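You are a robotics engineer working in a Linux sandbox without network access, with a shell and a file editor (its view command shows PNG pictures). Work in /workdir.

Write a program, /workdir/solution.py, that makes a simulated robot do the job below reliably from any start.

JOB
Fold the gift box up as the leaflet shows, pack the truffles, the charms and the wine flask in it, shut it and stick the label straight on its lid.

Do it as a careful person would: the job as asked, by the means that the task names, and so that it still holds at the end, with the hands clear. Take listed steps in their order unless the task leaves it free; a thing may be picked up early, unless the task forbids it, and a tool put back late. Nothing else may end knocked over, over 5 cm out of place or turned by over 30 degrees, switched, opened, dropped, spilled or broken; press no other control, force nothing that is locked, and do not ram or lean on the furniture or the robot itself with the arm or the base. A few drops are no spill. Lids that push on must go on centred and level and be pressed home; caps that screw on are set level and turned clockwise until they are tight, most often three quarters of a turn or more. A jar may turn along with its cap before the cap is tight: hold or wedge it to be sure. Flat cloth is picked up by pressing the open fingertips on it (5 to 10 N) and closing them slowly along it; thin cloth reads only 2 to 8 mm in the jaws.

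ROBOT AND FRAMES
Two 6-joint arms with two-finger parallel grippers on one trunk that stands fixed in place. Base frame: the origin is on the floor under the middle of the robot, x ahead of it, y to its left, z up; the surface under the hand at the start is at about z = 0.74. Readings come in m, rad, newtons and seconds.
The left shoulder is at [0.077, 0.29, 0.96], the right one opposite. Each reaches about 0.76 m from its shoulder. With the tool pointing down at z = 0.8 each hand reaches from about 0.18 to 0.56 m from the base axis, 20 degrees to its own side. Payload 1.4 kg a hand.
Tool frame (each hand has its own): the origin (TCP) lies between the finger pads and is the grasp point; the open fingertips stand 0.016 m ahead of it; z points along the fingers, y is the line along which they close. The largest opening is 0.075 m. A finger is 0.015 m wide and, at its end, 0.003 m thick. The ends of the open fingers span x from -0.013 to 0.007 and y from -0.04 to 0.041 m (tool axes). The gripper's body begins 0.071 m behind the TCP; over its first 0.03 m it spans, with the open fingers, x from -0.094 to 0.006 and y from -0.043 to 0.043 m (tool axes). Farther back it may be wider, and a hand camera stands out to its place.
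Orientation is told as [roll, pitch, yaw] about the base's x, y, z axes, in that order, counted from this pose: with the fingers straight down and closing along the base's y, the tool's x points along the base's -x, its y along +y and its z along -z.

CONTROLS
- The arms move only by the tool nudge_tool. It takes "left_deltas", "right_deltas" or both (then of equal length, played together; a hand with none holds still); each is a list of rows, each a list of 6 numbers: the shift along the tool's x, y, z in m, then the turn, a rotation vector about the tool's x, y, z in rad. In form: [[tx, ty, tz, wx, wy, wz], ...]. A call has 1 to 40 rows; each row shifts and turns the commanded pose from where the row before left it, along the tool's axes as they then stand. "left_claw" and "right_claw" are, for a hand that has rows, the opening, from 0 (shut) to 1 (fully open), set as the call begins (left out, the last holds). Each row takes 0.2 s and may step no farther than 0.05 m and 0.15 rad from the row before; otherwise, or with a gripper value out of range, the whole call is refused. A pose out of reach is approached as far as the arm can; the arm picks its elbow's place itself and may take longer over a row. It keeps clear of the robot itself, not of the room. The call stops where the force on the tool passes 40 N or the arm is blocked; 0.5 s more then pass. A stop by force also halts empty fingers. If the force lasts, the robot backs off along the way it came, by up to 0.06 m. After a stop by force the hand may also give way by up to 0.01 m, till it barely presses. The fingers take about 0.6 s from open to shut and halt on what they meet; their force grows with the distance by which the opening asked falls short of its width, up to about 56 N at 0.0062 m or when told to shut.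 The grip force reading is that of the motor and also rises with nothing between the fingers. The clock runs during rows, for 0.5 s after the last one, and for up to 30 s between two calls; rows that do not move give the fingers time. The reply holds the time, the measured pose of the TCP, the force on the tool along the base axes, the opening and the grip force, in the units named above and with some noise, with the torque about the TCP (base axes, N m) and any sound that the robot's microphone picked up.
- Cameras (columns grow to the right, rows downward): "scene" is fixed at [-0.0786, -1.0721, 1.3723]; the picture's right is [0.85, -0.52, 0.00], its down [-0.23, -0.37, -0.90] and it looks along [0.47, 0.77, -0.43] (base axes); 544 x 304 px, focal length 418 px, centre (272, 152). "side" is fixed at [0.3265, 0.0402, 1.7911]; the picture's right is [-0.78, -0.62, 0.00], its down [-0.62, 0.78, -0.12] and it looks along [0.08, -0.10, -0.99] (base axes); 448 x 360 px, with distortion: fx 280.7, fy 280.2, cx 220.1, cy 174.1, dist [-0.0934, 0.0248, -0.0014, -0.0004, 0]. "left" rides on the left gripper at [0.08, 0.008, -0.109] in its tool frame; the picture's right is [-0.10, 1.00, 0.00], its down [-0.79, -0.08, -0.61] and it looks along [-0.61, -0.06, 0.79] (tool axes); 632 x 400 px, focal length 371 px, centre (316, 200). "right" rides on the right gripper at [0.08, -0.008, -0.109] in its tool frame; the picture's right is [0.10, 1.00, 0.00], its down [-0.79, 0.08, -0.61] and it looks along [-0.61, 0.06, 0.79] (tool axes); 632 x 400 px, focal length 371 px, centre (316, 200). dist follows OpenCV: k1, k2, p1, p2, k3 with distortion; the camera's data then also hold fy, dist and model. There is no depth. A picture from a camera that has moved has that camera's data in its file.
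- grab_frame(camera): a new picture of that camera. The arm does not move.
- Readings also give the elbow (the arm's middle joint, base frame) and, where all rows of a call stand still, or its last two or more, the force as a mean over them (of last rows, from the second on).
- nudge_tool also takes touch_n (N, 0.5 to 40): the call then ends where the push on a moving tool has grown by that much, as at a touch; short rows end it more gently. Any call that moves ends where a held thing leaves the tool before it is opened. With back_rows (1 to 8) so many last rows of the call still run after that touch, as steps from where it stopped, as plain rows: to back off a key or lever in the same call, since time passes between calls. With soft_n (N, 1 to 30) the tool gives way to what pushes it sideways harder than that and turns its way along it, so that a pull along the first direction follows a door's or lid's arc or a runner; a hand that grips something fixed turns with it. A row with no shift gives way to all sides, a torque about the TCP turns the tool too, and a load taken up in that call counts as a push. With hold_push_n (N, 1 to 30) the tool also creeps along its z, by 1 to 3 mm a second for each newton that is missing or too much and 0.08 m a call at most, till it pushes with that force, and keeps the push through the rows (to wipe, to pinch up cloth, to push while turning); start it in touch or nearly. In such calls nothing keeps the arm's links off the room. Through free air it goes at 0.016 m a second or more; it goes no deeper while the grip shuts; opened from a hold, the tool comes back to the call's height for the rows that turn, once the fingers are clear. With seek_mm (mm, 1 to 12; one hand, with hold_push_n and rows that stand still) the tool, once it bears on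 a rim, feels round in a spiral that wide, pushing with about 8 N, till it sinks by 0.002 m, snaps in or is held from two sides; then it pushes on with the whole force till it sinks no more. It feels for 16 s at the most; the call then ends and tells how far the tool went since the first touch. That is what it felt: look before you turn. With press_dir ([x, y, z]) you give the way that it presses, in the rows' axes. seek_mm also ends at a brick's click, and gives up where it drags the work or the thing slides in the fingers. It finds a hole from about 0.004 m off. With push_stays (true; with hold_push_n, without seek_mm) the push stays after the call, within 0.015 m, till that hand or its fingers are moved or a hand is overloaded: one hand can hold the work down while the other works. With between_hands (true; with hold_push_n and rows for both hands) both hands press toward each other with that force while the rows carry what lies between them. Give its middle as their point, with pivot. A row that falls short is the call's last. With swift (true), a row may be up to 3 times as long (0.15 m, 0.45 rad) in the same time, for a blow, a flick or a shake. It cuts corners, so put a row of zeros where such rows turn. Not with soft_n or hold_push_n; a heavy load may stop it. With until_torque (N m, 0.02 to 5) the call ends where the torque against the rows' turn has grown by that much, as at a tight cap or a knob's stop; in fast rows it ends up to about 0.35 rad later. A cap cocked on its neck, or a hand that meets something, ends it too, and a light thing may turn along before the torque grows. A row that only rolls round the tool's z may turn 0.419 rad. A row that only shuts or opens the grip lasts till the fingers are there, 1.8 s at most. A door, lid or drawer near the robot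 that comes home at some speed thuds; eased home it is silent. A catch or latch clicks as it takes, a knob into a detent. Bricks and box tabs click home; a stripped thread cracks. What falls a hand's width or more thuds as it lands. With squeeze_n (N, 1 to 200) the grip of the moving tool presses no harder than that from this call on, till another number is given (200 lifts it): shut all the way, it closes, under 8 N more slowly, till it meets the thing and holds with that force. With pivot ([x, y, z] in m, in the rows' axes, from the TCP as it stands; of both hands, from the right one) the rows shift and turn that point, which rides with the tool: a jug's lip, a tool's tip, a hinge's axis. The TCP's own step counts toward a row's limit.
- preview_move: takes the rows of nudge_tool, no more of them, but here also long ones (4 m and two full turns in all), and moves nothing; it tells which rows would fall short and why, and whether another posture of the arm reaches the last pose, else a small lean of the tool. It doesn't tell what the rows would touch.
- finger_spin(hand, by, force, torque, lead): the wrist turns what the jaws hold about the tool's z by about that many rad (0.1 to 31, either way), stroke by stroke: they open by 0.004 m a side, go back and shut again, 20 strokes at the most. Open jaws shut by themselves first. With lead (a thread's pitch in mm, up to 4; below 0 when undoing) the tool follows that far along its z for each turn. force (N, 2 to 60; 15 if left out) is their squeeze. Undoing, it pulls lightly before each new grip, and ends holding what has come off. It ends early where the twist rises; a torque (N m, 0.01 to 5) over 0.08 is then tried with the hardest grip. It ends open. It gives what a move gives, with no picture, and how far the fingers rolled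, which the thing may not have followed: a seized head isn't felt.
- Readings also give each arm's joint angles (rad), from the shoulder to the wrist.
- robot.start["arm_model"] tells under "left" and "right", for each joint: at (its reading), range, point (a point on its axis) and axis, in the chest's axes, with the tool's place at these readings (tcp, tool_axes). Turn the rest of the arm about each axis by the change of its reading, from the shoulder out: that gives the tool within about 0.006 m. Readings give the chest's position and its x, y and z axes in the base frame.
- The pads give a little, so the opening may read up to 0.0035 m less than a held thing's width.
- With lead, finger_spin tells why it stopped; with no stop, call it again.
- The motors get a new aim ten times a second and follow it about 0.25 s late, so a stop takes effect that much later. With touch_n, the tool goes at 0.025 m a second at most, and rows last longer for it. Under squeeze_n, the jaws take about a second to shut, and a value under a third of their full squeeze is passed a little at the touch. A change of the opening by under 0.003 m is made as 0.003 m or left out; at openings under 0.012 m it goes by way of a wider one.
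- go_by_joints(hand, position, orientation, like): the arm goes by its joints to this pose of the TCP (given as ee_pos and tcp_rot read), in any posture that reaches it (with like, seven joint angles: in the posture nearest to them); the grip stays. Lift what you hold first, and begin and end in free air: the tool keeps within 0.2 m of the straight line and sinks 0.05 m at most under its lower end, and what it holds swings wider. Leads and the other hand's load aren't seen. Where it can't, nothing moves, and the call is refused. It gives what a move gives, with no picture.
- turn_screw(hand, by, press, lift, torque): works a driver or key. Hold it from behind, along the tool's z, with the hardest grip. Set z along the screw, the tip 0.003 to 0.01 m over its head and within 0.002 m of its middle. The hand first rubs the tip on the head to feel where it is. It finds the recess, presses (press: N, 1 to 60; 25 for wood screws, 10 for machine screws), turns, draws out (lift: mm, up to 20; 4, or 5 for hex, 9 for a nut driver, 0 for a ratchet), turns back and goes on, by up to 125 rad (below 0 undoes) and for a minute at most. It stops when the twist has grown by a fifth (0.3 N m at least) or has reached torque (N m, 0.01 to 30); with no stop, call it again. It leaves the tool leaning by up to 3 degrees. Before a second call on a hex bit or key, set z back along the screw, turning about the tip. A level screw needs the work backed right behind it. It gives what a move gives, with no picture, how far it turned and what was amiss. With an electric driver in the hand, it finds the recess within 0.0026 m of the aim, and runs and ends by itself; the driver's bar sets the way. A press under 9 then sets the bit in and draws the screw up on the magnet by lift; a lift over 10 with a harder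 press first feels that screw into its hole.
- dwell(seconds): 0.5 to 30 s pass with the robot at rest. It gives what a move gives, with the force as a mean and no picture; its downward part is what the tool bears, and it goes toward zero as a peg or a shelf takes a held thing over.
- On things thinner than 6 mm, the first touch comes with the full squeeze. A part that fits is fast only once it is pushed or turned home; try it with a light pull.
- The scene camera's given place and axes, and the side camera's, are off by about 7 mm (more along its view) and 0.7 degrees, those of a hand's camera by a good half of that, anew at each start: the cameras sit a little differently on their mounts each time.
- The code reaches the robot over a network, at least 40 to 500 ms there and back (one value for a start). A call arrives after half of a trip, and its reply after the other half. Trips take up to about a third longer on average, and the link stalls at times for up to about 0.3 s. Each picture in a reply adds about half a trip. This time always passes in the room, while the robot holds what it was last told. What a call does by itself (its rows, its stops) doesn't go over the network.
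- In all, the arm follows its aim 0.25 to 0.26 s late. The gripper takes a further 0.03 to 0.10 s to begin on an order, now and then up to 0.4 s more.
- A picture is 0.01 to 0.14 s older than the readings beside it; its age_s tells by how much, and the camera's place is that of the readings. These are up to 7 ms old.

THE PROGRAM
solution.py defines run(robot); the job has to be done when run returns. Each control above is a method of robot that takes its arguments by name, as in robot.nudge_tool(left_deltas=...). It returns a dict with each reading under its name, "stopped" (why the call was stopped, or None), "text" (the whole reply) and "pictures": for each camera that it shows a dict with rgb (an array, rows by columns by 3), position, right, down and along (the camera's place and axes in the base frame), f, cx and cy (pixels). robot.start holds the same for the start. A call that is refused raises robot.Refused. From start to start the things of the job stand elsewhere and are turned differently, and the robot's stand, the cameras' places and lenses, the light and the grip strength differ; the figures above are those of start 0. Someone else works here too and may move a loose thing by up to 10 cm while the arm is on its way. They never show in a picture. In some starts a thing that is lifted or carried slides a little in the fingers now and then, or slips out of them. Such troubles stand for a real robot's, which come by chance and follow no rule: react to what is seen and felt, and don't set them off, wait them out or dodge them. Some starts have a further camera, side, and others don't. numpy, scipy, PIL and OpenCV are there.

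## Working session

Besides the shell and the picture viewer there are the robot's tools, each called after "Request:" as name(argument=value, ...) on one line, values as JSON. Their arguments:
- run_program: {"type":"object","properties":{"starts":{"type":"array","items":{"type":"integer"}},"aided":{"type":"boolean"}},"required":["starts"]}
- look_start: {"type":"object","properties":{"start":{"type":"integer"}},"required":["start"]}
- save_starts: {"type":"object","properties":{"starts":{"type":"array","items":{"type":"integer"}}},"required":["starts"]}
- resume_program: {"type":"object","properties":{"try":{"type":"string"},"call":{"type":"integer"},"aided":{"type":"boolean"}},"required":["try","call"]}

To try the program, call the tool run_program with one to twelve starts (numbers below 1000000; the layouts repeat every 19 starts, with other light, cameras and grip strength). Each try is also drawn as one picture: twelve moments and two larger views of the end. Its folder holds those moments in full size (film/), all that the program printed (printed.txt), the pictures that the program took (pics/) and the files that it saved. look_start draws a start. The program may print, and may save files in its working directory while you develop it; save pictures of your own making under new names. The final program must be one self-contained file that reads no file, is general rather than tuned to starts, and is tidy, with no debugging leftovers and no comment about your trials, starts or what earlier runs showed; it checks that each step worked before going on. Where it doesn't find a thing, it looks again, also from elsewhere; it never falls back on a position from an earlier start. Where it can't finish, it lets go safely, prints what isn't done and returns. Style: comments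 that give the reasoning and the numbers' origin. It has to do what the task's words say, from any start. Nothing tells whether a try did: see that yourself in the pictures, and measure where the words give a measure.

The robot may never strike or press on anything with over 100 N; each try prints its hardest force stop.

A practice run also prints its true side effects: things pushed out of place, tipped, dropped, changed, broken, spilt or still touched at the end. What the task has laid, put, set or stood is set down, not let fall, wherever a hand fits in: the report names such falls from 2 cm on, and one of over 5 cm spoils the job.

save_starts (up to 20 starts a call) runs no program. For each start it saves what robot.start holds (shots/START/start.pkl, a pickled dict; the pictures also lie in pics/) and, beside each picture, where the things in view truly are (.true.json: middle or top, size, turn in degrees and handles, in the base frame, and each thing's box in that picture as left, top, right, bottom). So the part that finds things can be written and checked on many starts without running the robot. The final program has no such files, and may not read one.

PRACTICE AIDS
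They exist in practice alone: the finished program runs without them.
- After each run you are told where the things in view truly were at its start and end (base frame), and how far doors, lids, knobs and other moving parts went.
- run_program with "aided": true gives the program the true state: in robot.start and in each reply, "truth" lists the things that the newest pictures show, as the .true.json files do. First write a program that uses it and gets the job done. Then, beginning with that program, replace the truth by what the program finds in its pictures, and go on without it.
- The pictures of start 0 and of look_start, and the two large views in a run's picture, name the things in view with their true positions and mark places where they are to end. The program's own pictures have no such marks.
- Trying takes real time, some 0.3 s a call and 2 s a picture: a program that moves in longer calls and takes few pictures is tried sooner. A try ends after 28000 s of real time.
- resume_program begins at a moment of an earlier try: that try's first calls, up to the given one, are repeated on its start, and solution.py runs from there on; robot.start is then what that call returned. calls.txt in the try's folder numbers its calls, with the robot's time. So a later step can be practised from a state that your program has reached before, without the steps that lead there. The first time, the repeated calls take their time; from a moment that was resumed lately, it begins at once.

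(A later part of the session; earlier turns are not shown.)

```bash
cd /workdir && cat src/c_vision.py
```

```text
# ---------------------------------------------------------------- seeing

# Each colour test is about 1 higher on its thing than on what lies around it. They use
# ratios, of the channels or of neighbouring pixels, so shade and exposure matter little.

def red_card(r, g, b):
    """The card gives 0.24 here, wood 0.03; the last term leaves out the mauve walls."""
    red = (r + b - 2 * g - 2 * np.maximum(b - g - 0.15 * (r - g), 0)) / (r + g + b + 30)
    return np.clip(red / 0.24, 0, 1)


def grey(r, g, b):
    """The feeder and the tray give about 0, wood -0.12, but only -0.03 where it glares.

    So each pixel is set against the wood round it: the browner quarter of a field 240 px wide.
    """
    blue = (b - r) / (r + g + b + 30)
    coarse = cv2.resize(np.where(red_card(r, g, b) > 0.5, 0, blue), None, fx=1 / 16, fy=1 / 16,
                        interpolation=cv2.INTER_AREA)
    wood = cv2.resize(cv2.blur(percentile_filter(coarse, 25, 15), (5, 5)), blue.shape[::-1])
    return np.clip((blue - np.minimum(wood, -0.02)) / np.maximum(-wood, 0.05), 0, 1.25)


def teal(r, g, b):
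    """The charms' lid is greener by 0.12 or more than the grey things in the picture."""
    green = (g - r) / (r + g + 20)
    return np.clip((green - np.percentile(green[::4, ::4], 85)) / 0.12, 0, 1)


def gilt(r, g, b):
    """Thin lines that are brighter and yellower than their ground; the charms' teal lid has one too."""
    lines = cv2.morphologyEx(np.log(r + 20) - 0.5 * np.log(b + 20), cv2.MORPH_TOPHAT, np.ones((7, 7), np.uint8))
    on_teal = cv2.morphologyEx(teal(r, g, b), cv2.MORPH_CLOSE, np.ones((9, 9), np.uint8)) > 0.4
    return np.clip(cv2.dilate(lines * ~on_teal, np.ones((3, 3), np.uint8)) / 0.25, 0, 1)


def dark(r, g, b):
    """The truffles' lid is half as bright as the tray at most. So are shadows, but they bear no gilt."""
    value = np.maximum(np.maximum(r, g), b) + 20
    depth = np.clip(1.5 * np.log(np.percentile(value, 97) / value), 0, 1)
    lettered = np.clip(5 * cv2.blur(np.maximum(gilt(r, g, b) - 0.3, 0), (15, 15)), 0, 1)
    return depth * (0.3 + 0.7 * lettered) * (1 - teal(r, g, b))


def amber(r, g, b):
    """The wine gives 0.2 or more, wood 0.1; the last term leaves out the card."""
    return np.clip((r - b) / (r + g + b + 30), 0.06, 0.2) / 0.14 - 2 * np.maximum(red_card(r, g, b) - 0.5, 0)


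def paper(r, g, b):
    """The flask's label is three or four times as bright in blue as the wine round it."""
    return 0.8 * np.log(b + 20)


def white(r, g, b):
    """Steep, since in sunlight the feeder's top is nearly as bright as the label."""
    return 2.5 * np.log(np.minimum(np.minimum(r, g), b) + 20)


def robot_hulls(arm):
    """Convex pieces that cover an arm and its hand, in the base frame."""
    hand = [apply(arm.true(), hull) for hull in hand_hulls(arm.width)]
    joints = arm.chain.forward(arm.q + arm.offsets)[2] + arm.stand
    joints = [joints[0] * (1, 1, 0) + (0, 0, 870), *joints[1:5], hand[-2].mean(0)]
    cube = corners(*[(-42, 42)] * 3)
    return hand + [np.vstack([a + cube, b + cube]) for a, b in zip(joints, joints[1:])]


def camera_pose(picture):
    R = np.array([picture["right"], picture["down"], picture["along"]]).T
    return pose(Rotation.from_matrix(R).as_matrix(), 1e3 * np.array(picture["position"]))


class View:
    """A picture and its camera's pose T, which may be off by `doubt` (mm, degrees).

    `pivot` is the point about which the two doubts are independent.
    """

    def __init__(self, picture, T, pivot, doubt):
        rgb = np.asarray(picture["rgb"])
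        self.f = np.array([picture["f"], picture.get("fy", picture["f"])], float)
        self.centre = np.array([picture["cx"], picture["cy"]]) - 0.5
        if picture.get("dist") is not None:
            K = np.array([[self.f[0], 0, self.centre[0]], [0, self.f[1], self.centre[1]], [0, 0, 1]])
            rgb = cv2.undistort(rgb, K, np.array(picture["dist"], float))
        self.rgb = cv2.GaussianBlur(rgb.astype(np.float32), (0, 0), 0.7)
        self.T, self.pivot, self.doubt = T, np.array(pivot, float), doubt
        self.hidden = np.zeros(rgb.shape[:2], np.uint8)
        self._tested = {}

    def test(self, colour):
        """The picture under a colour test, NaN where something stands in the way."""
        if colour not in self._tested:
            values = colour(*np.moveaxis(self.rgb, 2, 0))
            self._tested[colour] = np.where(self.hidden > 0, np.nan, values)
        return self._tested[colour]

    def pixels(self, local):
        return local[..., :2] / np.maximum(local[..., 2:], 1e-3) * self.f + self.centre

    def project(self, points):
        return self.pixels(apply(inv(self.T), points))

    def paint(self, mask, points):
        """Fills in the convex hull of the points, cut off just before the lens."""
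        local = apply(inv(self.T), points)
        seen, behind = local[local[:, 2] >= 15], local[local[:, 2] < 15]
        if len(seen):
            a, b = seen[:, None], behind[None]
            cuts = a + (b - a) * (a[..., 2:] - 15) / (a[..., 2:] - b[..., 2:])
            uv = self.pixels(np.vstack([seen, cuts.reshape(-1, 3)]))
            cv2.fillConvexPoly(mask, cv2.convexHull(np.round(8 * uv).astype(np.int32)), 1, shift=3)

    def hide(self, hulls, margin):
        mask = np.zeros_like(self.hidden)
        for hull in hulls:
            self.paint(mask, hull)
        self.hidden |= cv2.dilate(mask, np.ones((2 * margin + 1,) * 2, np.uint8))
        self._tested = {}


def sample(image, uv, order=1, outside=np.nan):
    return map_coordinates(image, [uv[..., 1], uv[..., 0]], order=order, cval=outside)


class Thing:
    """Something to find by its silhouette: convex panels, a colour test and a pose.

    Each panel is a slab between the two `heights`. Unless it is `solid`, only its faces
    have the colour.
    """

    def __init__(self, panels, colour, heights, solid=True):
        self.panels, self.colour, self.heights, self.solid = panels, colour, heights, solid
        self.frame, self.angles = planar(0, 0, 0), {}
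        self.marks = [self]             # what it is known by, seen from near
        self.outline, self.rim, self.inside = {}, {}, {}
        for name, (_, _, _, outline) in panels.items():
            points = self.outline[name] = np.c_[outline, np.zeros(len(outline))]
            rim = []
            for a, b in zip(points, np.roll(points, -1, 0)):
                length = np.linalg.norm(b - a)
                along = (b - a) / length
                out = np.cross(along, (0, 0, 1))
                out *= np.sign(out @ (a - points.mean(0)))
                rim += [(a + u * along, along, out) for u in np.arange(2.5, length - 1, 4)]
            self.rim[name] = np.array(rim)
            low, high = points.min(0), points.max(0)
            counts = np.maximum(np.round(np.sqrt((high - low) / 3)), 1)
            grid = corners(*[l + (h - l) * (np.arange(n) + 0.5) / n
                             for l, h, n in zip(low, high, counts)])
            p, _, out = self.rim[name].transpose(1, 0, 2)
            self.inside[name] = grid[(((grid[:, None] - p) * out).sum(2) < 0).all(1)]

    def __copy__(self):
        twin = object.__new__(Thing)
        twin.__dict__.update(self.__dict__, angles=dict(self.angles))
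        return twin

    @classmethod
    def block(cls, size, colour, heights):
        x, y = size[0] / 2, size[1] / 2
        return cls({"body": (None, None, None, _both([(-x, y), (x, y)]))}, colour, heights)

    def hulls(self):
        return [apply(self.frame @ T, np.vstack([self.outline[name] + (0, 0, z) for z in self.heights]))
                for name, T in panel_poses(self.angles, self.panels).items()]

    def cover(self, view):
        mask = np.zeros_like(view.hidden)
        for hull in self.hulls():
            under, over = np.split(hull, 2)
            facing = (view.T[:3, 3] - under[0]) @ (over[0] - under[0]) > 0
            view.paint(mask, hull if self.solid else over if facing else under)
        return mask

    def hangs_on(self, name, crease):
        while name is not None and name != crease:
            name = self.panels[name][0]
        return name is not None

    def silhouette(self, view):
        """Points on it: their panels, places, pixels and outward normals in the picture."""
        names, rims = [], []
        for k, (name, T) in enumerate(panel_poses(self.angles, self.panels).items()):
            T = self.frame @ T
            rim = self.rim[name] @ T[:3, :3].T
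            rim[:, 0] += T[:3, 3]
            # Of the slab's two faces, that one bounds the picture whose edge lies farther out.
            eye = view.T[:3, 3] - rim[:, 0]
            upper = (eye @ T[:3, 2] > 0) ^ (self.solid & ((eye * rim[:, 2]).sum(1) > 0))
            rim[:, 0] += np.where(upper, *self.heights[::-1])[:, None] * T[:3, 2]
            names += [k] * len(rim)
            rims.append(rim)
        points, along, out = np.vstack(rims).transpose(1, 0, 2)
        uv = view.project(points)
        normal = (view.project(points + along) - uv)[:, ::-1] * (1, -1)
        normal /= np.linalg.norm(normal, axis=1, keepdims=True) + 1e-9
        normal *= np.sign(((view.project(points + out) - uv) * normal).sum(1))[:, None]
        # Narrow slits show the card's own colour, so an edge needs some room outside it.
        taken = self.cover(view) | view.hidden
        free = apply(inv(view.T), points)[:, 2] > 40
        for gap in (2, 4, 8):
            free &= sample(taken, uv + gap * normal, 0, 1) == 0
        return np.array(names)[free], points[free], uv[free], normal[free]

    def edges(self, view, reach):
        """For each point of the silhouette, how far out the colour ends, within `reach` px."""
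        names, points, uv, normal = self.silhouette(view)
        steps = np.arange(-reach - 2, reach + 2.1)
        profile = sample(view.test(self.colour), uv[:, None] + steps[:, None] * normal[:, None])
        drop = np.nan_to_num(profile[:, :-2] - profile[:, 2:])
        k = 1 + (drop[:, 1:-1] * (1 - 0.5 * np.abs(steps[2:-2]) / reach)).argmax(1)
        before, peak, after = (drop[np.arange(len(k)), k + i] for i in (-1, 0, 1))
        fraction = np.clip(0.5 * (before - after) / np.minimum(before - 2 * peak + after, -1e-6), -1, 1)
        found = peak > 0.15
        return names, points, normal, steps[1:-1][k] + fraction, found

    def fit(self, views, doubt, creases=None, reaches=(24, 16, 10, 6, 4, 3, 3)):
        """Moves the thing, its creases and the cameras till the silhouettes lie on the edges.

        `doubt` is that of its place and turn, `creases` = {name: doubt}. Gives `on_edge`.
        """
        creases = creases or {}
        sigma = np.array([doubt[0], doubt[0], doubt[1], *creases.values()]
                         + [d for view in views for d in view.doubt for _ in range(3)], float)
        moved = np.zeros(len(sigma))
        for reach in reaches:
            rows, errors, scales = [], [], []
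            for k, view in enumerate(views):
                names, points, normal, error, found = self.edges(view, reach)
                J, depth = self._slopes(view, names, points, normal, creases)
                row = np.zeros((len(J), len(sigma)))
                first = 3 + len(creases)
                row[:, :first], row[:, first + 6 * k:first + 6 * k + 6] = J[:, :first], J[:, first:]
                rows.append(row[found])
                errors.append(error[found])
                # Half a pixel from the picture and 0.7 mm from the outline's measures.
                scales.append(np.hypot(0.5, 0.7 * view.f[0] / depth[found]))
            J, error, scale = np.vstack(rows), np.concatenate(errors), np.concatenate(scales)
            step = np.zeros(len(sigma))
            for _ in range(4):
                # Neighbouring points err alike, so five of them count as one.
                slack = np.maximum(reach / 3, scale)
                weight = 0.2 / slack ** 2 / (1 + ((error - J @ step) / slack) ** 2)
                H = J.T @ (J * weight[:, None]) + np.diag(sigma ** -2.0)
                step = np.linalg.solve(H, J.T @ (weight * error) - moved / sigma ** 2)
            moved += step
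            self.frame = pose(None, (*step[:2], 0)) @ self.frame @ pose(turn_z(step[2]))
            for name, turn in zip(creases, step[3:]):
                self.angles[name] = self.angles.get(name, 0.0) + turn
            for view, change in zip(views, step[3 + len(creases):].reshape(-1, 6)):
                view.T = pose(None, change[:3]) @ about(view.pivot, change[3:]) @ view.T
                view.pivot = view.pivot + change[:3]
        self.covariance = np.linalg.inv(H)
        return self.on_edge(views)

    def on_edge(self, views):
        """The share of the silhouette that lies on an edge."""
        found = np.concatenate([self.edges(view, 3)[4] for view in views])
        return found.mean() if len(found) >= 12 else 0.0

    def _slopes(self, view, names, points, normal, creases):
        """Pixels by which each point moves outward per mm or degree of each unknown."""
        local = apply(inv(view.T), points)
        slope = normal * view.f / local[:, 2:]
        slope = np.c_[slope, -(slope * local[:, :2]).sum(1) / local[:, 2]] @ view.T[:3, :3].T

        def turning(centre):
            return np.radians(np.cross(points - centre, slope))

        columns = [slope[:, :2], turning(self.frame[:3, 3]) @ self.frame[:3, 2]]
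        poses = panel_poses(self.angles, self.panels)
        for crease in creases:
            parent, point, axis, _ = self.panels[crease]
            T = self.frame @ poses[parent]
            rides = np.array([self.hangs_on(name, crease) for name in self.panels])[names]
            columns.append(rides * (turning(apply(T, (*point, 1))) @ (T[:3, :2] @ axis)))
        return np.column_stack(columns + [-slope, -turning(view.pivot)]), local[:, 2]

    def search(self, views, span, turn, step=10.0, turn_step=6.0, strict=0.0):
        """Tries poses all round the present one, and keeps that which stands out best.

        Gives by how much its colour test exceeds that just outside its silhouette, less
        `strict` times the scatter out there, which tells against the corner of a larger thing.
        """
        poses = panel_poses(self.angles, self.panels)
        top = (0, 0, self.heights[1])
        inside = np.vstack([apply(poses[name], grid + top) for name, grid in self.inside.items()])
        ring = np.vstack([apply(poses[name], rim[::4, 0] + 1.2 * step * rim[::4, 2] + (0, 0, z))
                          for name, rim in self.rim.items() for z in self.heights])
        probes = []
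        for view in views:
            wide = copy.copy(view)      # takes in what may come into view at other poses
            wide.f = view.f / 2
            free = sample(self.cover(wide), wide.project(apply(self.frame, ring)), 0, 1) == 0
            probes.append((view, inside, ring[free]))
        shifts = corners(*[np.arange(-span, span + 1, step)] * 2, [0])[:, None]
        best, start = -np.inf, self.frame
        for yaw in np.arange(-turn, turn + 1, turn_step):
            frame, score = start @ pose(turn_z(yaw)), 0
            for view, *groups in probes:
                means, seen = [], 1.0
                for points in groups:
                    values = sample(view.test(self.colour), view.project(apply(frame, points) + shifts), 0)
                    count = np.isfinite(values).sum(1)
                    means.append(np.nansum(values, 1) / np.maximum(count, 1))
                    seen = np.minimum(seen, count / max(len(points), 1))
                scatter = np.sqrt(np.nansum((values - means[1][:, None]) ** 2, 1) / np.maximum(count, 1))
                score = score + (means[0] - means[1] - strict * scatter) * np.sqrt(seen) / len(views)
            if score.max() > best:
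                best, self.frame = score.max(), pose(None, shifts[score.argmax(), 0]) @ frame
        return best

    def mismatch(self, views):
        """The area, in cm2, that is coloured in the pictures or in the model but not in both."""
        total = 0.0
        for view in views:
            colour, cover = view.test(self.colour), self.cover(view) > 0
            wrong = (cover & (colour < 0.5)) | (~cover & (colour > 0.5))
            depth = np.linalg.norm(self.frame[:3, 3] - view.T[:3, 3])
            total += wrong.sum() * (depth / view.f[0] / 10) ** 2
        return total

    def cut_edge(self, view, name):
        """The length, in cm, over which a panel's brown cut edge shows as a line across the colour."""
        T = self.frame @ panel_poses(self.angles, self.panels)[name]
        points, along, _ = self.rim[name].transpose(1, 0, 2)
        points = points + (0, 0, np.mean(self.heights))
        uv = view.project(apply(T, points))
        normal = (view.project(apply(T, points + along)) - uv)[:, ::-1] * (1, -1)
        normal /= np.linalg.norm(normal, axis=1, keepdims=True) + 1e-9
        profile = sample(view.test(self.colour), uv[:, None] + np.arange(-10, 11)[:, None] * normal[:, None])
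        dip = np.nan_to_num(np.minimum(profile[:, :-12], profile[:, 12:]) - profile[:, 6:-6])
        return 0.4 * np.clip(2 * dip.max(1), 0, 1).sum()

    def measure(self, views, crease, turns):
        """Changes a crease by that of the turns which fits best; a tie goes to the least.

        Red card before red card has no silhouette, but its cut edge shows to the first view.
        """
        expected, costs = self.angles.get(crease, 0.0), []
        for turn in turns:
            self.angles[crease] = expected + turn
            lines = sum(self.cut_edge(view, crease) for view in views[:1])
            costs.append(self.mismatch(views) - lines + 0.01 * abs(turn))
        self.angles[crease] = expected + turns[np.argmin(costs)]


def finger_apex(red, guess):
    """The top of a dark fingertip in a picture's red channel, near the pixel `guess`."""
    x, y = np.round(guess).astype(int) - 30
    patch = cv2.resize(red[y:y + 60, x:x + 60], None, fx=4, fy=4, interpolation=cv2.INTER_CUBIC)
    dark, bright = np.percentile(patch[-40:], 12), np.median(patch[:40])
    mask = cv2.morphologyEx((patch < (dark + bright) / 2).astype(np.uint8), cv2.MORPH_OPEN,
                            np.ones((7, 7), np.uint8))
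    count, labels = cv2.connectedComponents(mask)
    if bright < 1.5 * dark + 10 or count < 2:
        return None
    rows, columns = np.nonzero(labels == 1 + np.bincount(labels[-8:].ravel(), minlength=count)[1:].argmax())
    top = rows.min()
    if not 20 < top < 200:
        return None
    middle = columns[(rows > top + 4) & (rows < top + 12)].mean()
    return np.array([x + (middle + 0.5) / 4, y + top / 4]) - 0.5


def camera_place(views, mount, width):
    """Where a hand camera sits in the tool frame, from the two open fingertips, or None.

    They stay put from view to view, while card, wood and shadows change behind them.
    """
    red = np.percentile([view.rgb[..., 0] for view in views], 65, axis=0).astype(np.float32)
    view, half, rays = views[0], width / 2 + 1.75, []
    for g in (-1, 1):
        apex = finger_apex(red, view.pixels(apply(inv(mount), (6, g * half, 15.3))))
        if apex is None:
            return None
        rays.append(mount[:3, :3] @ np.r_[(apex - view.centre) / view.f, 1])
    lengths = np.linalg.lstsq(np.c_[-rays[0], rays[1]], (0, 2 * half, 0), rcond=None)[0]
    place = (6, 0, 15.3) - (rays[0] * lengths[0] + rays[1] * lengths[1]) / 2
    return place if np.linalg.norm(place - mount[:3, 3]) < 14 else None


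def make_goods():
    """The three goods in the order of packing, as measured; each is long along its Y."""
    # The flask's wine shows at its shoulder and round a white label; its neck is gilt.
    flask = Thing({"body": (None, None, None, _both([(-23, 39), (23, 39)])),
                   "neck": (None, None, None, [(-7, 39), (7, 39), (7, 61), (-7, 61)])}, amber, (10, 21))
    flask.inside["body"] = np.vstack([corners((-16, -6, 6, 16), (-33, -29, 30, 34), [0]),
                                      corners((-20, 20), (-15, 0, 15), [0])])
    flask.inside["neck"] = corners((-3, 3), [50], [0])
    label = [(-17, -29), (17, -29), (17, 19.5), (-17, 19.5)]
    flask.marks.insert(0, Thing({"body": (None, None, None, label)}, paper, (21, 21)))
    # Shadows are as dark as the truffles' box, but a gilt line runs round its lid.
    truffles = Thing.block((50, 105), dark, (5, 22))
    line = Thing.block((45.5, 100), gilt, (22, 22))
    line.inside["body"] = line.rim["body"][:, 0] - 1.2 * line.rim["body"][:, 2]
    truffles.marks = [line]
    return {"truffles": truffles,
            "charms": Thing.block((50, 80), teal, (5, 21)),
            "wine flask": flask}
```

```bash
cd /workdir && cat src/d_worker.py
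```

```text
# ---------------------------------------------------------------- eye and hand together

BASE = np.eye(4)
SETTLE = 8          # rows at rest: after a quick move the hand arrives a second after its readings
WALL_BEYOND_TRAY = 185      # the table ends 150 mm or more left of the tray's middle, short of a wall
NEAR, FAR = (-30, 150, 145), (-40, 205, 165)    # places to look from; FAR takes in a whole side flap


class Worker(Rig):
    """Keeps track of where things are, and moves the hands in the box's frame."""

    def __init__(self, robot):
        super().__init__(robot)
        self.box = Thing(PANELS, red_card, CARD, solid=False)
        self.tray = Thing.block((270, 150), grey, (0, 12))
        self.feeder = Thing.block((120, 118), grey, (0, 75))
        self.scene = camera_pose(robot.start["pictures"]["scene"])
        self.screens = []               # hulls that hide parts of the box from the cameras
        self.room = [0.0, 1e3]          # x between which the table is free
        self.holds = {}                 # side: (the box frame that it keeps to, its waypoint)
        for arm in self.arm.values():
            arm.mount = inv(arm.read) @ camera_pose(robot.start["pictures"][arm.name])

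    # ------------------------------------------------------------ moving

    def frame(self, side):
        """A hand that holds the box must not follow each new estimate, or it would drag it."""
        return self.holds[side][0] if side in self.holds else self.box.frame

    def go(self, side, ways, opening=None, frame=None, **options):
        self.both({side: ways}, None if opening is None else {side: opening}, frame, **options)

    def both(self, paths, opening=None, frame=None, **options):
        paths = {s: [way.within(self.frame(s) if frame is None else frame) for way in path]
                 for s, path in paths.items()}
        why = self.play(paths, opening, **options)
        if why:
            raise Trouble(why)

    def wait(self, seconds):
        self.call("dwell", seconds=seconds)

    def park(self, *sides):
        """Out of the other arm's way, over the tray or the feeder."""
        self.both({s: [Way(attitude(-25 * s, 0, 10 * s), (310, 320 * s, TABLE_Z + 170))]
                   for s in sides}, frame=BASE)

    def pinches(self, side):
        """Whether there is card between the shut jaws: one layer reads 2 mm, a rolled wall 9."""
        return 1 < self.arm[side].width < 14

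    def withdraw(self, side):
        """Draws a hand back along its fingers and up, from wherever it has got to."""
        arm = self.arm[side]
        arm.rebase(arm.told)
        if self.pinches(side):
            self.play({side: [arm.way.but(rest=3)]}, {side: 28})
        self.holds.pop(side, None)
        if arm.way.p[2] < TABLE_Z + 160:
            way = arm.way.but(back=70, step=15)
            self.play({side: [way, way.but((0, 30 * side, max(0, TABLE_Z + 130 - way.p[2])))]})

    def leaning(self, side, ways, frame):
        """The first of the waypoints that is in reach, with the wrist leant toward the shoulder if need be."""
        for lean, way in itertools.product((0, 5, 10, 15, 20, 27, 35), ways):
            toward = apply(inv(frame), self.arm[side].chain.points[0]) - way.p
            axis = np.cross((0, 0, 1), toward) / np.linalg.norm(toward[:2])
            leant = way.but(R=expm(np.radians(lean) * axis) @ way.R)
            if self.arm[side].reaches([leant], frame):
                return leant
        raise Trouble("a place is out of the %s arm's reach" % NAME[side])

    def touch(self, side, R, xy, height=0.0, point=TIP, force=10.0):
        """Presses on something of known height, and corrects the arm's height by it."""
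        arm = self.arm[side]
        for _ in range(5):
            self.go(side, [Way(R, (*xy, height + 4), point, step=12),
                           Way(R, (*xy, height), point, (0, 0, -force), step=4, rest=2)])
            T = arm.true()
            low = apply(T, lowest(T[:3, :3], arm.width))[2] - TABLE_Z
            push = max(arm.felt[2], 0)
            arm.shift[2] += height - low - FLEX * push + (push < 4)
            if push >= 4:
                return
        raise Trouble("the fingers don't find the table")

    # ------------------------------------------------------------ looking

    def view(self, side, picture=None, doubt=None, screened=True):
        """A picture from a hand's camera, or with side None from the scene camera."""
        name = NAME.get(side, "scene")
        picture = picture or self.robot.grab_frame(camera=name)["pictures"][name]
        if side is None:
            view = View(picture, self.scene, self.box.frame[:3, 3], doubt or (1.5, 0.2))
            view.hide([SHELF], 3)
        else:
            arm = self.arm[side]
            T = pose(None, -arm.shift) @ arm.true()
            view = View(picture, T @ arm.mount, apply(T, TIP), doubt or (4.0, 0.7))
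            view.hide([apply(T, hull) for hull in hand_hulls(arm.width)[:-2]], 6)
        others = [hull for s in NAME if s != side for hull in robot_hulls(self.arm[s])]
        view.hide(others + self.screens * screened, 2 if side is None else 8)
        return view

    def settle(self, side, way, frame, opening=None):
        """Goes to a waypoint in free air, and comes to rest there for a picture."""
        self.go(side, [way.but(rest=SETTLE)], opening, frame)
        arm = self.arm[side]
        if np.linalg.norm(arm.read[:3, 3] - arm.told[:3, 3]) > 4:       # it has lost count
            arm.rebase(arm.read)

    def aim(self, side, R, target, distance, opening=OPENING):
        """Puts a point of the base frame into the upper half of a hand's picture, above the fingers."""
        point = apply(self.arm[side].mount, (0, -0.24 * distance, distance))
        ways = [Way(turn_z(turn) @ R, target, point) for turn in (0, 20, -20)]
        T = self.leaning(side, ways, BASE).pose()
        self.settle(side, Way(T[:3, :3], apply(T, TIP)), BASE, opening)

    def glance(self, side, screened=True):
        """A view that is trusted, so that what it shows is placed relative to the hand."""
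        view = self.view(side, doubt=(2.0, 0.2), screened=screened)
        view.T, view.pivot = pose(None, self.arm[side].shift) @ view.T, view.pivot + self.arm[side].shift
        return view

    def adopt(self, side, view):
        """Takes over what a fit has found of the error in a hand's place."""
        arm = self.arm[side]
        arm.correct(view.pivot - apply(arm.true(), TIP))

    def look(self, side, creases=None, spot=NEAR):
        """Finds the box anew with a hand's camera, from that hand's side, and the scene camera.

        `creases` = {name: how far its angle may be off}. Gives the two views.
        """
        for k in range(3):
            X, Y, Z = spot
            lean = max(0, 14 - (Y - 150) / 4)       # near the box the other arm needs room
            ways = [Way(attitude(yaw * side, 0, lean * side), (X + ahead, side * (Y + 15 * k), Z + 30 * k))
                    for yaw in (-90, -75, -60) for ahead in (0, 25, 50, 80)]
            self.settle(side, self.leaning(side, ways, self.box.frame), self.box.frame, OPENING)
            views, before = [self.view(side), self.view(None)], copy.copy(self.box)
            if self.match(views, creases or {}, k):
                self.adopt(side, views[0])
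                return views
            self.box = before
        raise Trouble("the box isn't seen")

    def has_moved(self, views):
        """Whether the views show the box elsewhere than it stood."""
        seen, reaches = copy.copy(self.box), (8, 6, 4, 3, 3)
        if seen.fit(views, (8, 3), reaches=reaches) < 0.6:      # it is far off, or the light is dim
            seen.search(views, 120, 18)
            seen.fit(views, (15, 4), reaches=reaches)
        return np.linalg.norm((seen.frame - self.box.frame)[:3, 3]) > 12

    def match(self, views, creases, lost):
        """Fits the box to the views: first coarsely by area, then finely by its edges."""
        if lost:
            self.box.search(views, 40 if self.holds else 120, 18)
        for crease, doubt in creases.items():
            if doubt >= 8:
                self.box.measure(views, crease, np.arange(-4 * doubt, 4 * doubt + 1, 4))
        # The scene camera's view may be dim and half hidden; a very good fit in the hand's will do.
        return self.box.fit(views, (8, 3), creases) > 0.7 or self.box.on_edge(views[:1]) > 0.83

    # ------------------------------------------------------------ finding the way about

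    def calibrate(self):
        """Finds the blank, and from several views of it the errors of joints and cameras."""
        pictures = self.robot.start["pictures"]
        self.box.frame = planar(370, -40, 0)    # the middle of what both hands can reach
        views = [self.view(s, pictures[NAME[s]], (12, 4)) for s in NAME]
        self.box.search(views + [self.view(None, pictures["scene"])], 190, 54, 12)
        self.park(LEFT, RIGHT)
        for _ in range(3):
            scene = self.view(None, doubt=(10, 0.8))
            self.box.search([scene], 110, 30)
            self.box.fit([scene], (30, 10), reaches=(8, 6, 4, 3, 3))
            guess, sights = self.box.frame, []
            enough = [self.sight_blank(s, guess, sights) for s in NAME]
            if all(enough) and self.solve_errors(guess, sights) < 4:
                break
        else:
            raise Trouble("the views of the blank don't agree")
        scene = self.view(None, doubt=(12, 0.8))
        self.box.fit([scene], (0.5, 0.2), reaches=(10, 8, 6, 4, 3, 3))
        self.scene = scene.T

    def sight_blank(self, s, guess, sights):
        """Adds views from one hand: its readings and its camera's pose over the blank."""
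        arm, views = self.arm[s], []
        target = (np.clip(guess[0, 3], 330, 400), guess[1, 3] + 40 * s, TABLE_Z)
        for yaw, lean_x, lean_y, distance in ((-45, -15, 0, 320), (0, 0, 25, 300), (-45, 0, 40, 300),
                                              (-90, 0, 25, 270), (-90, -5, 0, 250)):
            self.aim(s, attitude(s * yaw, lean_x, s * lean_y), target, distance)
            view, blank = self.view(s, doubt=(30, 10)), copy.copy(self.box)
            views.append(view)
            for span in (70, 40, 40):
                blank.search([view], span, 12)
                if blank.fit([view], (0.01, 0.01), reaches=(45, 35, 25, 16, 10, 6, 4, 3, 3)) > 0.8:
                    # Beside the picture's own doubt, sag and play give 1.5 mm and 0.4 degrees.
                    doubt = blank.covariance[3:, 3:] + np.diag([1.5] * 3 + [0.4] * 3) ** 2
                    sights.append((s, arm.q, arm.read, inv(blank.frame) @ view.T,
                                   np.linalg.inv(np.linalg.cholesky(doubt))))
                    self.solve_errors(guess, sights)
                    break
        place = camera_place(views, arm.mount, arm.width)
        if place is not None:
            arm.mount[:3, 3] = place
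        self.park(s)
        return place is not None and sum(sight[0] == s for sight in sights) >= 3

    def solve_errors(self, guess, sights):
        """Sets the arms' errors and the blank's pose that explain the views best.

        Gives the worst miss, in standard deviations.
        """

        def misses(x):
            self.box.frame = pose(None, (*x[:2], 0)) @ guess @ pose(turn_z(x[2]))
            for arm, errors in zip(self.arm.values(), x[3:].reshape(2, 9)):
                arm.set_errors(errors[:6], errors[6:])
            rows = []
            for s, q, read, camera, weight in sights:
                T, seen = self.arm[s].calibrated(q, read), self.box.frame @ camera @ inv(self.arm[s].mount)
                turn = np.degrees(logm(T[:3, :3] @ seen[:3, :3].T))
                rows.append(weight @ np.r_[apply(T, TIP) - apply(seen, TIP), turn])
            return np.concatenate(rows)

        # The scene camera places the blank within 15 mm. The three joints of a wrist are off by
        # some degrees and the others hardly, yet at the start the tool is within a few mm.
        prior = np.array([15, 15, 1] + [0.5, 0.6, 0.5, 3, 2.5, 5, 3, 5, 2] * 2)
        x = least_squares(lambda x: np.r_[misses(x), x / prior], np.zeros(len(prior))).x
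        worst = np.abs(misses(x)).max()
        for arm in self.arm.values():
            arm.rebase(arm.told)
        return worst

    def find_beside(self, s, thing, R):
        """Finds the tray or the feeder, which stand some 100 mm off the blank's sides."""
        for x, beside in ((420, 350), (380, 430), (460, 280)):
            thing.frame = planar(x, self.box.frame[1, 3] + beside * s, 0)
            for span in (140, 40):
                self.aim(s, R, apply(thing.frame, (0, 0, thing.heights[1])), 380)
                thing.frame = planar(*thing.frame[:2, 3], 0)
                views = [self.view(s), self.view(None)]
                thing.search(views, span, 42)
                seen = copy.copy(thing)
                if seen.fit(views[:1], (15, 8)) > 0.6:
                    thing.frame = seen.frame
                    return self.park(s)
        raise Trouble("the tray or the label feeder isn't found")

    def survey(self):
        """Finds what the folding has to keep clear of."""
        self.find_beside(LEFT, self.tray, attitude(-90, 0, -15))       # leaning away from the wall
        self.find_beside(RIGHT, self.feeder, attitude(0))
        self.screens = self.feeder.hulls()
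        # The table reaches at least as near as the things on it. The leaflet stands at its back.
        x = np.vstack(self.box.hulls())[:, 0]
        self.room = [min(x.min(), np.vstack(self.tray.hulls() + self.screens)[:, 0].min()),
                     max(x.max() + 20, 665)]

    # ------------------------------------------------------------ choosing where to work

    def rehearse(self, work):
        """Plays `work` on a stand-in that only takes notes, in the box's frame.

        Gives each hand's waypoints, and points that the hands will sweep.
        """
        ways, widths, swept = {s: [] for s in NAME}, {s: 40 for s in NAME}, []

        def note(paths, opening=None, frame=None, **_):
            stand_in.clicks += 1
            widths.update(opening or {})
            for s, path in paths.items() if frame is None else ():
                swept.extend(apply(way.pose(), hand_points(widths[s])) for way in path)
                for way in path:
                    if not ways[s] or way.but(step=25).rows_from(ways[s][-1]) > 1:
                        ways[s].append(way)

        stand_in = copy.copy(self)
        stand_in.box, stand_in.holds, stand_in.both = copy.copy(self.box), dict(self.holds), note
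        stand_in.wait = stand_in.touch = stand_in.look = lambda *_, **__: []
        stand_in.pinches = lambda _: True
        work(stand_in)
        return ways, np.vstack(swept)

    def find_place(self, preferred, work):
        """The box frame nearest to `preferred` = (x, y, yaw) in which `work` can be done."""
        ways, swept = self.rehearse(work)
        outermost = swept[cv2.convexHull(swept[:, :2].astype(np.float32), returnPoints=False)[:, 0]]
        swept = np.unique(4 * np.round(swept[swept[:, 2] < 90] / 4), axis=0)
        card = np.vstack([apply(T, self.box.rim[name][:, 0])
                          for name, T in panel_poses(self.box.angles).items()])
        # The goods stand 25 mm high on the tray, and the label overhangs the feeder by 23.
        blocks = [(self.tray.frame, corners((-135, 135), (-75, 75), (-99, 12))),
                  (self.tray.frame, corners((-112, 112), (-55, 55), (-99, 25))),
                  (self.feeder.frame, corners((-83, 60), (-60, 60), (-99, 76)))]

        def cost(place):
            frame = planar(*place)
            short = [self.arm[s].shortfall(ways[s], frame, 6, 40) for s in NAME]
            short += [8 - clearance(apply(inv(T) @ frame, np.vstack([swept, card])), block)
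                      for T, block in blocks]
            short += [min(self.room[0], 270) - apply(frame, self.box.outline["floor"])[:, 0].min(),
                      apply(frame, card)[:, 0].max() - self.room[1],
                      apply(frame, outermost)[:, 1].max() - self.tray.frame[1, 3] - WALL_BEYOND_TRAY]
            return 10 * np.maximum(short, 0).sum() + np.linalg.norm((place - preferred) * (1, 0.4, 2.5))

        start = np.array([preferred[0] + 15, self.box.frame[1, 3], preferred[2]])
        simplex = start + np.vstack([(0, 0, 0), np.diag([25, 40, 8])])
        return planar(*minimize(cost, start, method="Nelder-Mead", options={
            "initial_simplex": simplex, "xatol": 2, "fatol": 4, "maxfev": 90}).x)
```

```bash
cd /workdir && cat tools/calib.py | head -60; cat tools/off.py | head -60; cat src/x_dev.py
```

```text
import sys;sys.path.insert(0,'/workdir/tools')
from off import *
D={**undump('v/sights_0.pkl',globals()),**undump('v/sights_1.pkl',globals())}
def lay(run): return int(run.split('start')[1])%19
def model(d,s,q,read,off):
    c=d['chain'][s];return c.forward(q+off)[0]@inv(c.forward(q)[0])@read
def resid(d,offs,blank,raw=False):
    R=[]
    for x in d['S']:
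        s=x['s'];r=x['res'][0];seen=blank@r['cam']@inv(d['mount'][s]);T=model(d,s,x['qq'],x['read'],offs[s])
        e=np.r_[apply(T,TIP)-apply(seen,TIP),np.degrees(logm(T[:3,:3]@seen[:3,:3].T))]
        R.append(e if raw else np.linalg.inv(np.linalg.cholesky(r['cov']+np.diag([1.5]*3+[.5]*3)**2))@e)
    return np.array(R)
def solve(d,bp=(15,15,1.),prior=(2,2,2.5,3,2,4),extra=None,**k):
    un=lambda x:({1:np.radians(x[:6]),-1:np.radians(x[6:12])},pose(None,(*x[12:14],0))@d['true']@pose(turn_z(x[14])))
    P=np.array([*prior,*prior,*bp])
    x=least_squares(lambda x:np.r_[resid(d,*un(x)).ravel(),x/P,extra(d,un(x)[0]) if extra else []],np.zeros(15),**k).x
    return x,*un(x)
def fit2(d,bp,jp,tp,mp=None,raw=False,nominal=False):
    """offsets + shift such that the error at the start posture is x; mount error"""
    def un(x):
        o={}
        for s,p in zip(NAME,x[3:].reshape(2,-1)):
            c=d['chain'][s];off=np.radians(p[:6]);M=d['mount'][s].copy();M[:3,3]+=p[9:12]
            o[s]=off,p[6:9]-(c.forward(c.at+off)[0]-c.forward(c.at)[0])[:3,3],M
        return o,pose(None,(*x[:2],0))@d['true']@pose(turn_z(x[2]))
    def R(x,raw=False):
        o,blank=un(x);out=[]
        for z in d['S']:
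            s=z['s'];off,base,M=o[s];r=z['res'][0];T=pose(None,base)@model(d,s,z['qq'],z['read'],off);seen=blank@r['cam']@inv(M)
            v=np.r_[apply(T,TIP)-apply(seen,TIP),np.degrees(logm(T[:3,:3]@seen[:3,:3].T))]
            out.append(v if raw else np.linalg.inv(np.linalg.cholesky(r['cov']+np.diag([SG[0]]*3+[SG[1]]*3)**2))@v)
        return np.array(out)
    P=np.r_[bp,np.r_[jp,tp,[mp or .01]*3],np.r_[jp,tp,[mp or .01]*3]]
    x=least_squares(lambda x:np.r_[R(x).ravel(),x/P],np.zeros(len(P))).x
    return x,R(x,True),un(x)
SG=[1.5,.5]
"""offline access to saved views: from off import *"""
import sys,os,glob,json,time
os.makedirs('/tmp/fake',exist_ok=True);os.chdir('/tmp/fake')
exec(''.join(open(f).read() for f in sorted(glob.glob('/workdir/src/[a-x]_*.py'))));os.chdir('/workdir')
def load(run,n):
    d=undump(glob.glob(f'/workdir/runs/{run}*')[0]+'/view%03d.pkl'%n,globals());C=globals().get('Job',Worker)
    class O(C):
        tang=Hooks.tang;ttext=Hooks.ttext
    g=O.__new__(O);g.__dict__.update(d['state']);g.pic=dict(d['pic'],rgb=cv2.imdecode(d['pic']['rgb'],1));g.side=d['side'];g.tag=d['tag'];return g
def overlay(v,things,text='',sc=.6,reach=3):
    im=np.clip(v.rgb,0,255).astype('u1')[...,::-1].copy();im[v.hidden>0]//=2;im=cv2.resize(im,None,fx=sc,fy=sc,interpolation=cv2.INTER_AREA if sc<1 else cv2.INTER_CUBIC)
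    for t in things:
        _,P,n,e,ok=t.edges(v,reach)
        for u,o in zip(((v.project(P)+.5)*sc).astype(int),ok):
            if 0<=u[0]<im.shape[1] and 0<=u[1]<im.shape[0]: im[u[1]:u[1]+2,u[0]:u[0]+2]=(0,255,0) if o else(255,255,0)
    cv2.putText(im,text,(3,14),0,.45,(0,0,0),3);cv2.putText(im,text,(3,14),0,.45,(0,255,255),1);return im
def sheet(ims,cols=4,out='/workdir/v/a.png'):
    h=max(i.shape[0] for i in ims);w=max(i.shape[1] for i in ims);ims=[np.pad(i,((0,h-i.shape[0]),(0,w-i.shape[1]),(0,0))) for i in ims];ims+=[ims[0]*0]*(-len(ims)%cols)
    cv2.imwrite(out,np.vstack([np.hstack(ims[i:i+cols]) for i in range(0,len(ims),cols)]))
def st(f):
    g=Job.__new__(Job);g.__dict__.update(undump(glob.glob('/workdir/runs/'+f+'.pkl')[0],globals()));g.truth=getattr(g,'truth',{});return g

import pickle,sys,io,time
np.set_printoptions(precision=1,floatmode='fixed',suppress=True,linewidth=170)
LOG=open('dbg.txt','w')
def dbg(*a): print(*a,file=LOG,flush=True)
SHORT={'front wall':('F','front'),'back wall':('B','back'),'lid':('L','lid'),'tuck flap':('T','tuck')}
for s_ in NAME:
    for n_,k_,p_ in(('front ear','fe','front ear'),('back ear','be','back ear'),('outer wall','o','outer'),('wall top','t','top'),('inner wall','i','inner'),('lid wing','w','wing')): SHORT[NAME[s_]+' '+n_]=(NAME[s_][0]+k_,(p_,s_))
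CODE={v[1]:v[0] for v in SHORT.values()}
def xyy(T): return np.array([T[0,3],T[1,3],yaw_of(T)])
def tframe(t,z=TABLE_Z): return planar(t['centre'][0]*1e3,t['centre'][1]*1e3,(t['yaw']+270)%360-180,z)
class _P(pickle.Pickler):
    def persistent_id(s,o):
        if (isinstance(o,type) or type(o).__name__=='function') and globals().get(getattr(o,'__name__',None)) is o: return o.__name__
def dump(o,f): _P(open(f,'wb')).dump(o)
def undump(f,G=None):
    class U(pickle.Unpickler):
        def persistent_load(s,n): return (G or globals())[n]
    return U(open(f,'rb')).load()
def jpg(p): return dict(p,rgb=cv2.imencode('.png',np.asarray(p['rgb']))[1])
Arm.stand=np.zeros(3)
class Hooks:
    base=0;nview=0;keep=True
    def init_dev(s): s.truth={};s.note(s.robot.start)
    def note(s,r):
        for t in r.get('truth') or []: s.truth[t['name']]=dict(t,seen=r.get('time_s'))
        s.now=r.get('time_s') or getattr(s,'now',0)
    def tang(s): return {SHORT[n[9:]][1]:t['now'] for n,t in s.truth.items() if n[9:] in SHORT}
    def ttext(s):
        old={SHORT[n[9:]][1] for n,t in s.truth.items() if n[9:] in SHORT and (t['seen'] or 0)<s.now-.01};o=['%s%s%.0f'%(CODE[k],'=~'[k in old],v) for k,v in s.tang().items() if abs(v)>1.9];t=s.truth.get('gift box')
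        if 'back' in old and t:
            for h in NAME:
                e=s.truth.get('gift box %s back ear'%NAME[h])
                if e and ('back ear',h) not in old:
                    p=apply(inv(tframe(t)),1e3*np.array(e['centre']));B=np.arange(30,100,.5);o.append('b=%.0f'%B[np.abs(56.5+36.2*cosd(B)-25.4*sind(e['now'])*sind(B)-p[0]).argmin()]);break
        return ' '.join(sorted(o))+(' box(%.0f %.0f y%.0f t%.0f)'%(*xyy(tframe(t)),t['tilt']) if t else '')
    def call(s,tool,**k):
        r=super().call(tool,**k);s.reply=r;s.note(r)
        ex=[l for l in r['text'].split('\n') if l and not l.startswith(('left_','right_','chest','time_s','left joints','right joints','stops so far'))]
        if ex and tool!='grab_frame': dbg('   !!',' '.join(ex).replace('out of reach, approached as far as the arm can','')[:200])
        return r
    def view(s,side,picture=None,doubt=None,screened=True):
        name=NAME.get(side,'scene')
        if not picture: r=s.robot.grab_frame(camera=name);s.note(r);picture=r['pictures'][name]
        if s.keep: s.nview+=1;dump(dict(side=side,pic=jpg(picture),state=s.state(),tag=getattr(s,'stage','')),'view%03d.pkl'%s.nview)
        return super().view(side,picture,doubt,screened)
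    def state(s): return {k:v for k,v in s.__dict__.items() if k not in('robot','reply','watch','split','snap')}
    def save(s,name):
        dump(s.state(),name+'.pkl');dbg('SAVED',name,'call',s.base+s.robot._n-1,'t=%.0f'%s.now)

def sh(a):
    return ' '.join('LR'[x<0] if x in(1,-1) and isinstance(x,int) else x if isinstance(x,str) else CODE.get(x,'') if isinstance(x,tuple) and isinstance(x[0],str) else '' for x in a if not isinstance(x,(dict,np.ndarray,Way,Thing,list)) and not callable(x))
def traced(name):
    def f(s,*a,**k):
        if 'both' in s.__dict__: return getattr(super(Dev,s),name)(*a,**k)
        old=getattr(s,'stage','');s.stage=name;c=s.base+s.robot._n-1
        if s.keep: dump(s.state(),'c%d.pkl'%c)
        try: r=getattr(super(Dev,s),name)(*a,**k)
        except Trouble as t: dbg('%.0f c%d'%(s.now,c),name,sh(a),'TROUBLE',t,'|',s.ttext());raise
        finally: s.stage=old
        if name not in s.quiet: dbg('%.0f c%d'%(s.now,c),name,sh(a),'|',s.ttext())
        return r
    return f
class Dev(Hooks,Job):
    quiet=()
    def __init__(s,robot,state=None,base=0):
        if state:
            s.__dict__.update(undump('/workdir/runs/'+state+'.pkl'));s.robot=robot;s.base=base;s.note(robot.start)
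        else: Job.__init__(s,robot);s.init_dev()
    def err(s,thing,name,mod=360,turn=0):
        t=s.truth.get(name)
        if not t: return ''
        e=xyy(thing.frame)-xyy(tframe(t));e[2]=(e[2]+turn+mod/2)%mod-mod/2;return '%s e(%.1f %.1f y%.1f)'%(name[-5:],*e)
    def aerr(s):
        T=s.tang();return ' '.join('%s%+.0f'%(CODE[k],s.box.angles.get(k,0)-v) for k,v in T.items() if abs(s.box.angles.get(k,0)-v)>2.5)
    def look(s,side,*a,**k):
        r=super().look(side,*a,**k);dbg('    look','LR'[side<0],'v%d q%.2f'%(s.nview-1,getattr(s,'q_',0)),s.err(s.box,'gift box')[5:],s.aerr(),'sh',s.arm[side].shift);return r
    watch=()
    split=();snap=False
    def play(s,paths,*a,**k):
        if s.stage in s.split and len(paths)==1 and len(next(iter(paths.values())))>1:
            (h,W),=paths.items()
            for w in W:
                r=s.play({h:[w]},*a,**k)
                if r: break
            return r
        r=super().play(paths,*a,**k)
        if s.stage in s.watch:
            o=[]
            for h in paths:
                A=s.arm[h];F=inv(s.frame(h));o.append('%s %s>%s F%s w%.0f'%('LR'[h<0],apply(F,A.way.p).round().astype(int),apply(F@A.true(),A.way.point).round().astype(int),A.felt.round().astype(int),A.width))
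            if s.snap: s.view(next(iter(paths)));o.append('v%d'%s.nview)
            dbg('      c%d'%(s.base+s.robot._n-1),*o,'|',s.ttext())
        return r
    stage=''
    def settle(s,side,way,frame,opening=None):
        a=s.arm[side];s.go(side,[way.but(rest=SETTLE)],opening,frame);d=np.linalg.norm(a.read[:3,3]-a.told[:3,3])
        if d>2.5: dbg('    settle off %.1f'%d)
        if d>4: a.rebase(a.read)
    def match(s,views,*a):
        r=super().match(views,*a);s.q_=np.concatenate([s.box.edges(v,3)[4] for v in views]).mean() if hasattr(views[0],'T') else 1
        if not r: dbg('    nomatch v%d %.2f'%(s.nview-1,s.q_))
        return r
    def calibrate(s):
        super().calibrate();dbg('%.0f cal'%s.now,s.err(s.box,'gift box'),*[np.r_[np.degrees(a.offsets[3:]),a.stand] for a in s.arm.values()],'w%.1f'%s.worst)
    def solve_errors(s,*a): s.worst=super().solve_errors(*a);return s.worst
    def survey(s):
        super().survey();dbg('%.0f survey'%s.now,s.err(s.tray,'gift tray',180),s.err(s.feeder,'label feeder',90))
    def find_item(s,item):
        r=super().find_item(item);n=[k for k,v in s.goods.items() if v is item][0];dbg('    item v%d'%s.nview,s.err(item,n,180,90*(n=='wine flask')));return r
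    def lg(s,*a): dbg('    ',*a,'v%d'%s.nview,np.round(getattr(s,'sc',0),2).tolist())
    def has_moved(s,views):
        b=copy.copy(s.box);q=b.fit([copy.copy(v) for v in views],(8,3),reaches=(8,6,4,3,3));r=super().has_moved(views)
        if r or q<.85: dbg('    moved',r,'v%d %.2f'%(s.nview,q),(xyy(b.frame)-xyy(s.box.frame)).round())
        return r
    def label_on_lid(s):
        r=super().label_on_lid();t=s.truth.get('label');dbg('    onlid v%d'%s.nview,xyy(r),'true',xyy(inv(tframe(s.truth['gift box']))@tframe(t)) if t else '');return r
    def lies_in_box(s,*a):
        r=super().lies_in_box(*a);s.lg('inbox',r);return r
    def aim_label(s,R):
        r=super().aim_label(R);s.lg('aimed',s.lab,xyy(inv(s.box.frame@LABEL_PLACE)@r));return r
    def find_label(s):
        super().find_label();dbg('    label v%d'%s.nview,s.err(s.label,'label',180),'sh',s.arm[-1].shift)
    def main(s,first=0,last=99):
        for k,(what,step) in list(enumerate(s.steps()))[first:last+1]:
            try: step()
            except (Trouble,s.robot.Refused) as t: print('STOP',what,t);dbg('STOP',what,t);return False
            s.save('s%d'%(k+1))
        if last>=99: s.stand_back()
        dbg('END',s.ttext(),*[(n,t['centre'],t['yaw'],t['tilt']) for n,t in s.truth.items() if n in('truffles','charms','wine flask','label')]);return True
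for n_ in 'make_room lift_front flip fold_back_ear fold_front_ear raise_flap pinch_wall overfold_front set_front take_lid roll_wall lock_wall seat_wall carry pack_item fold_wing fold_tuck close_lid peel_label lay_label press_label'.split(): setattr(Dev,n_,traced(n_))
```

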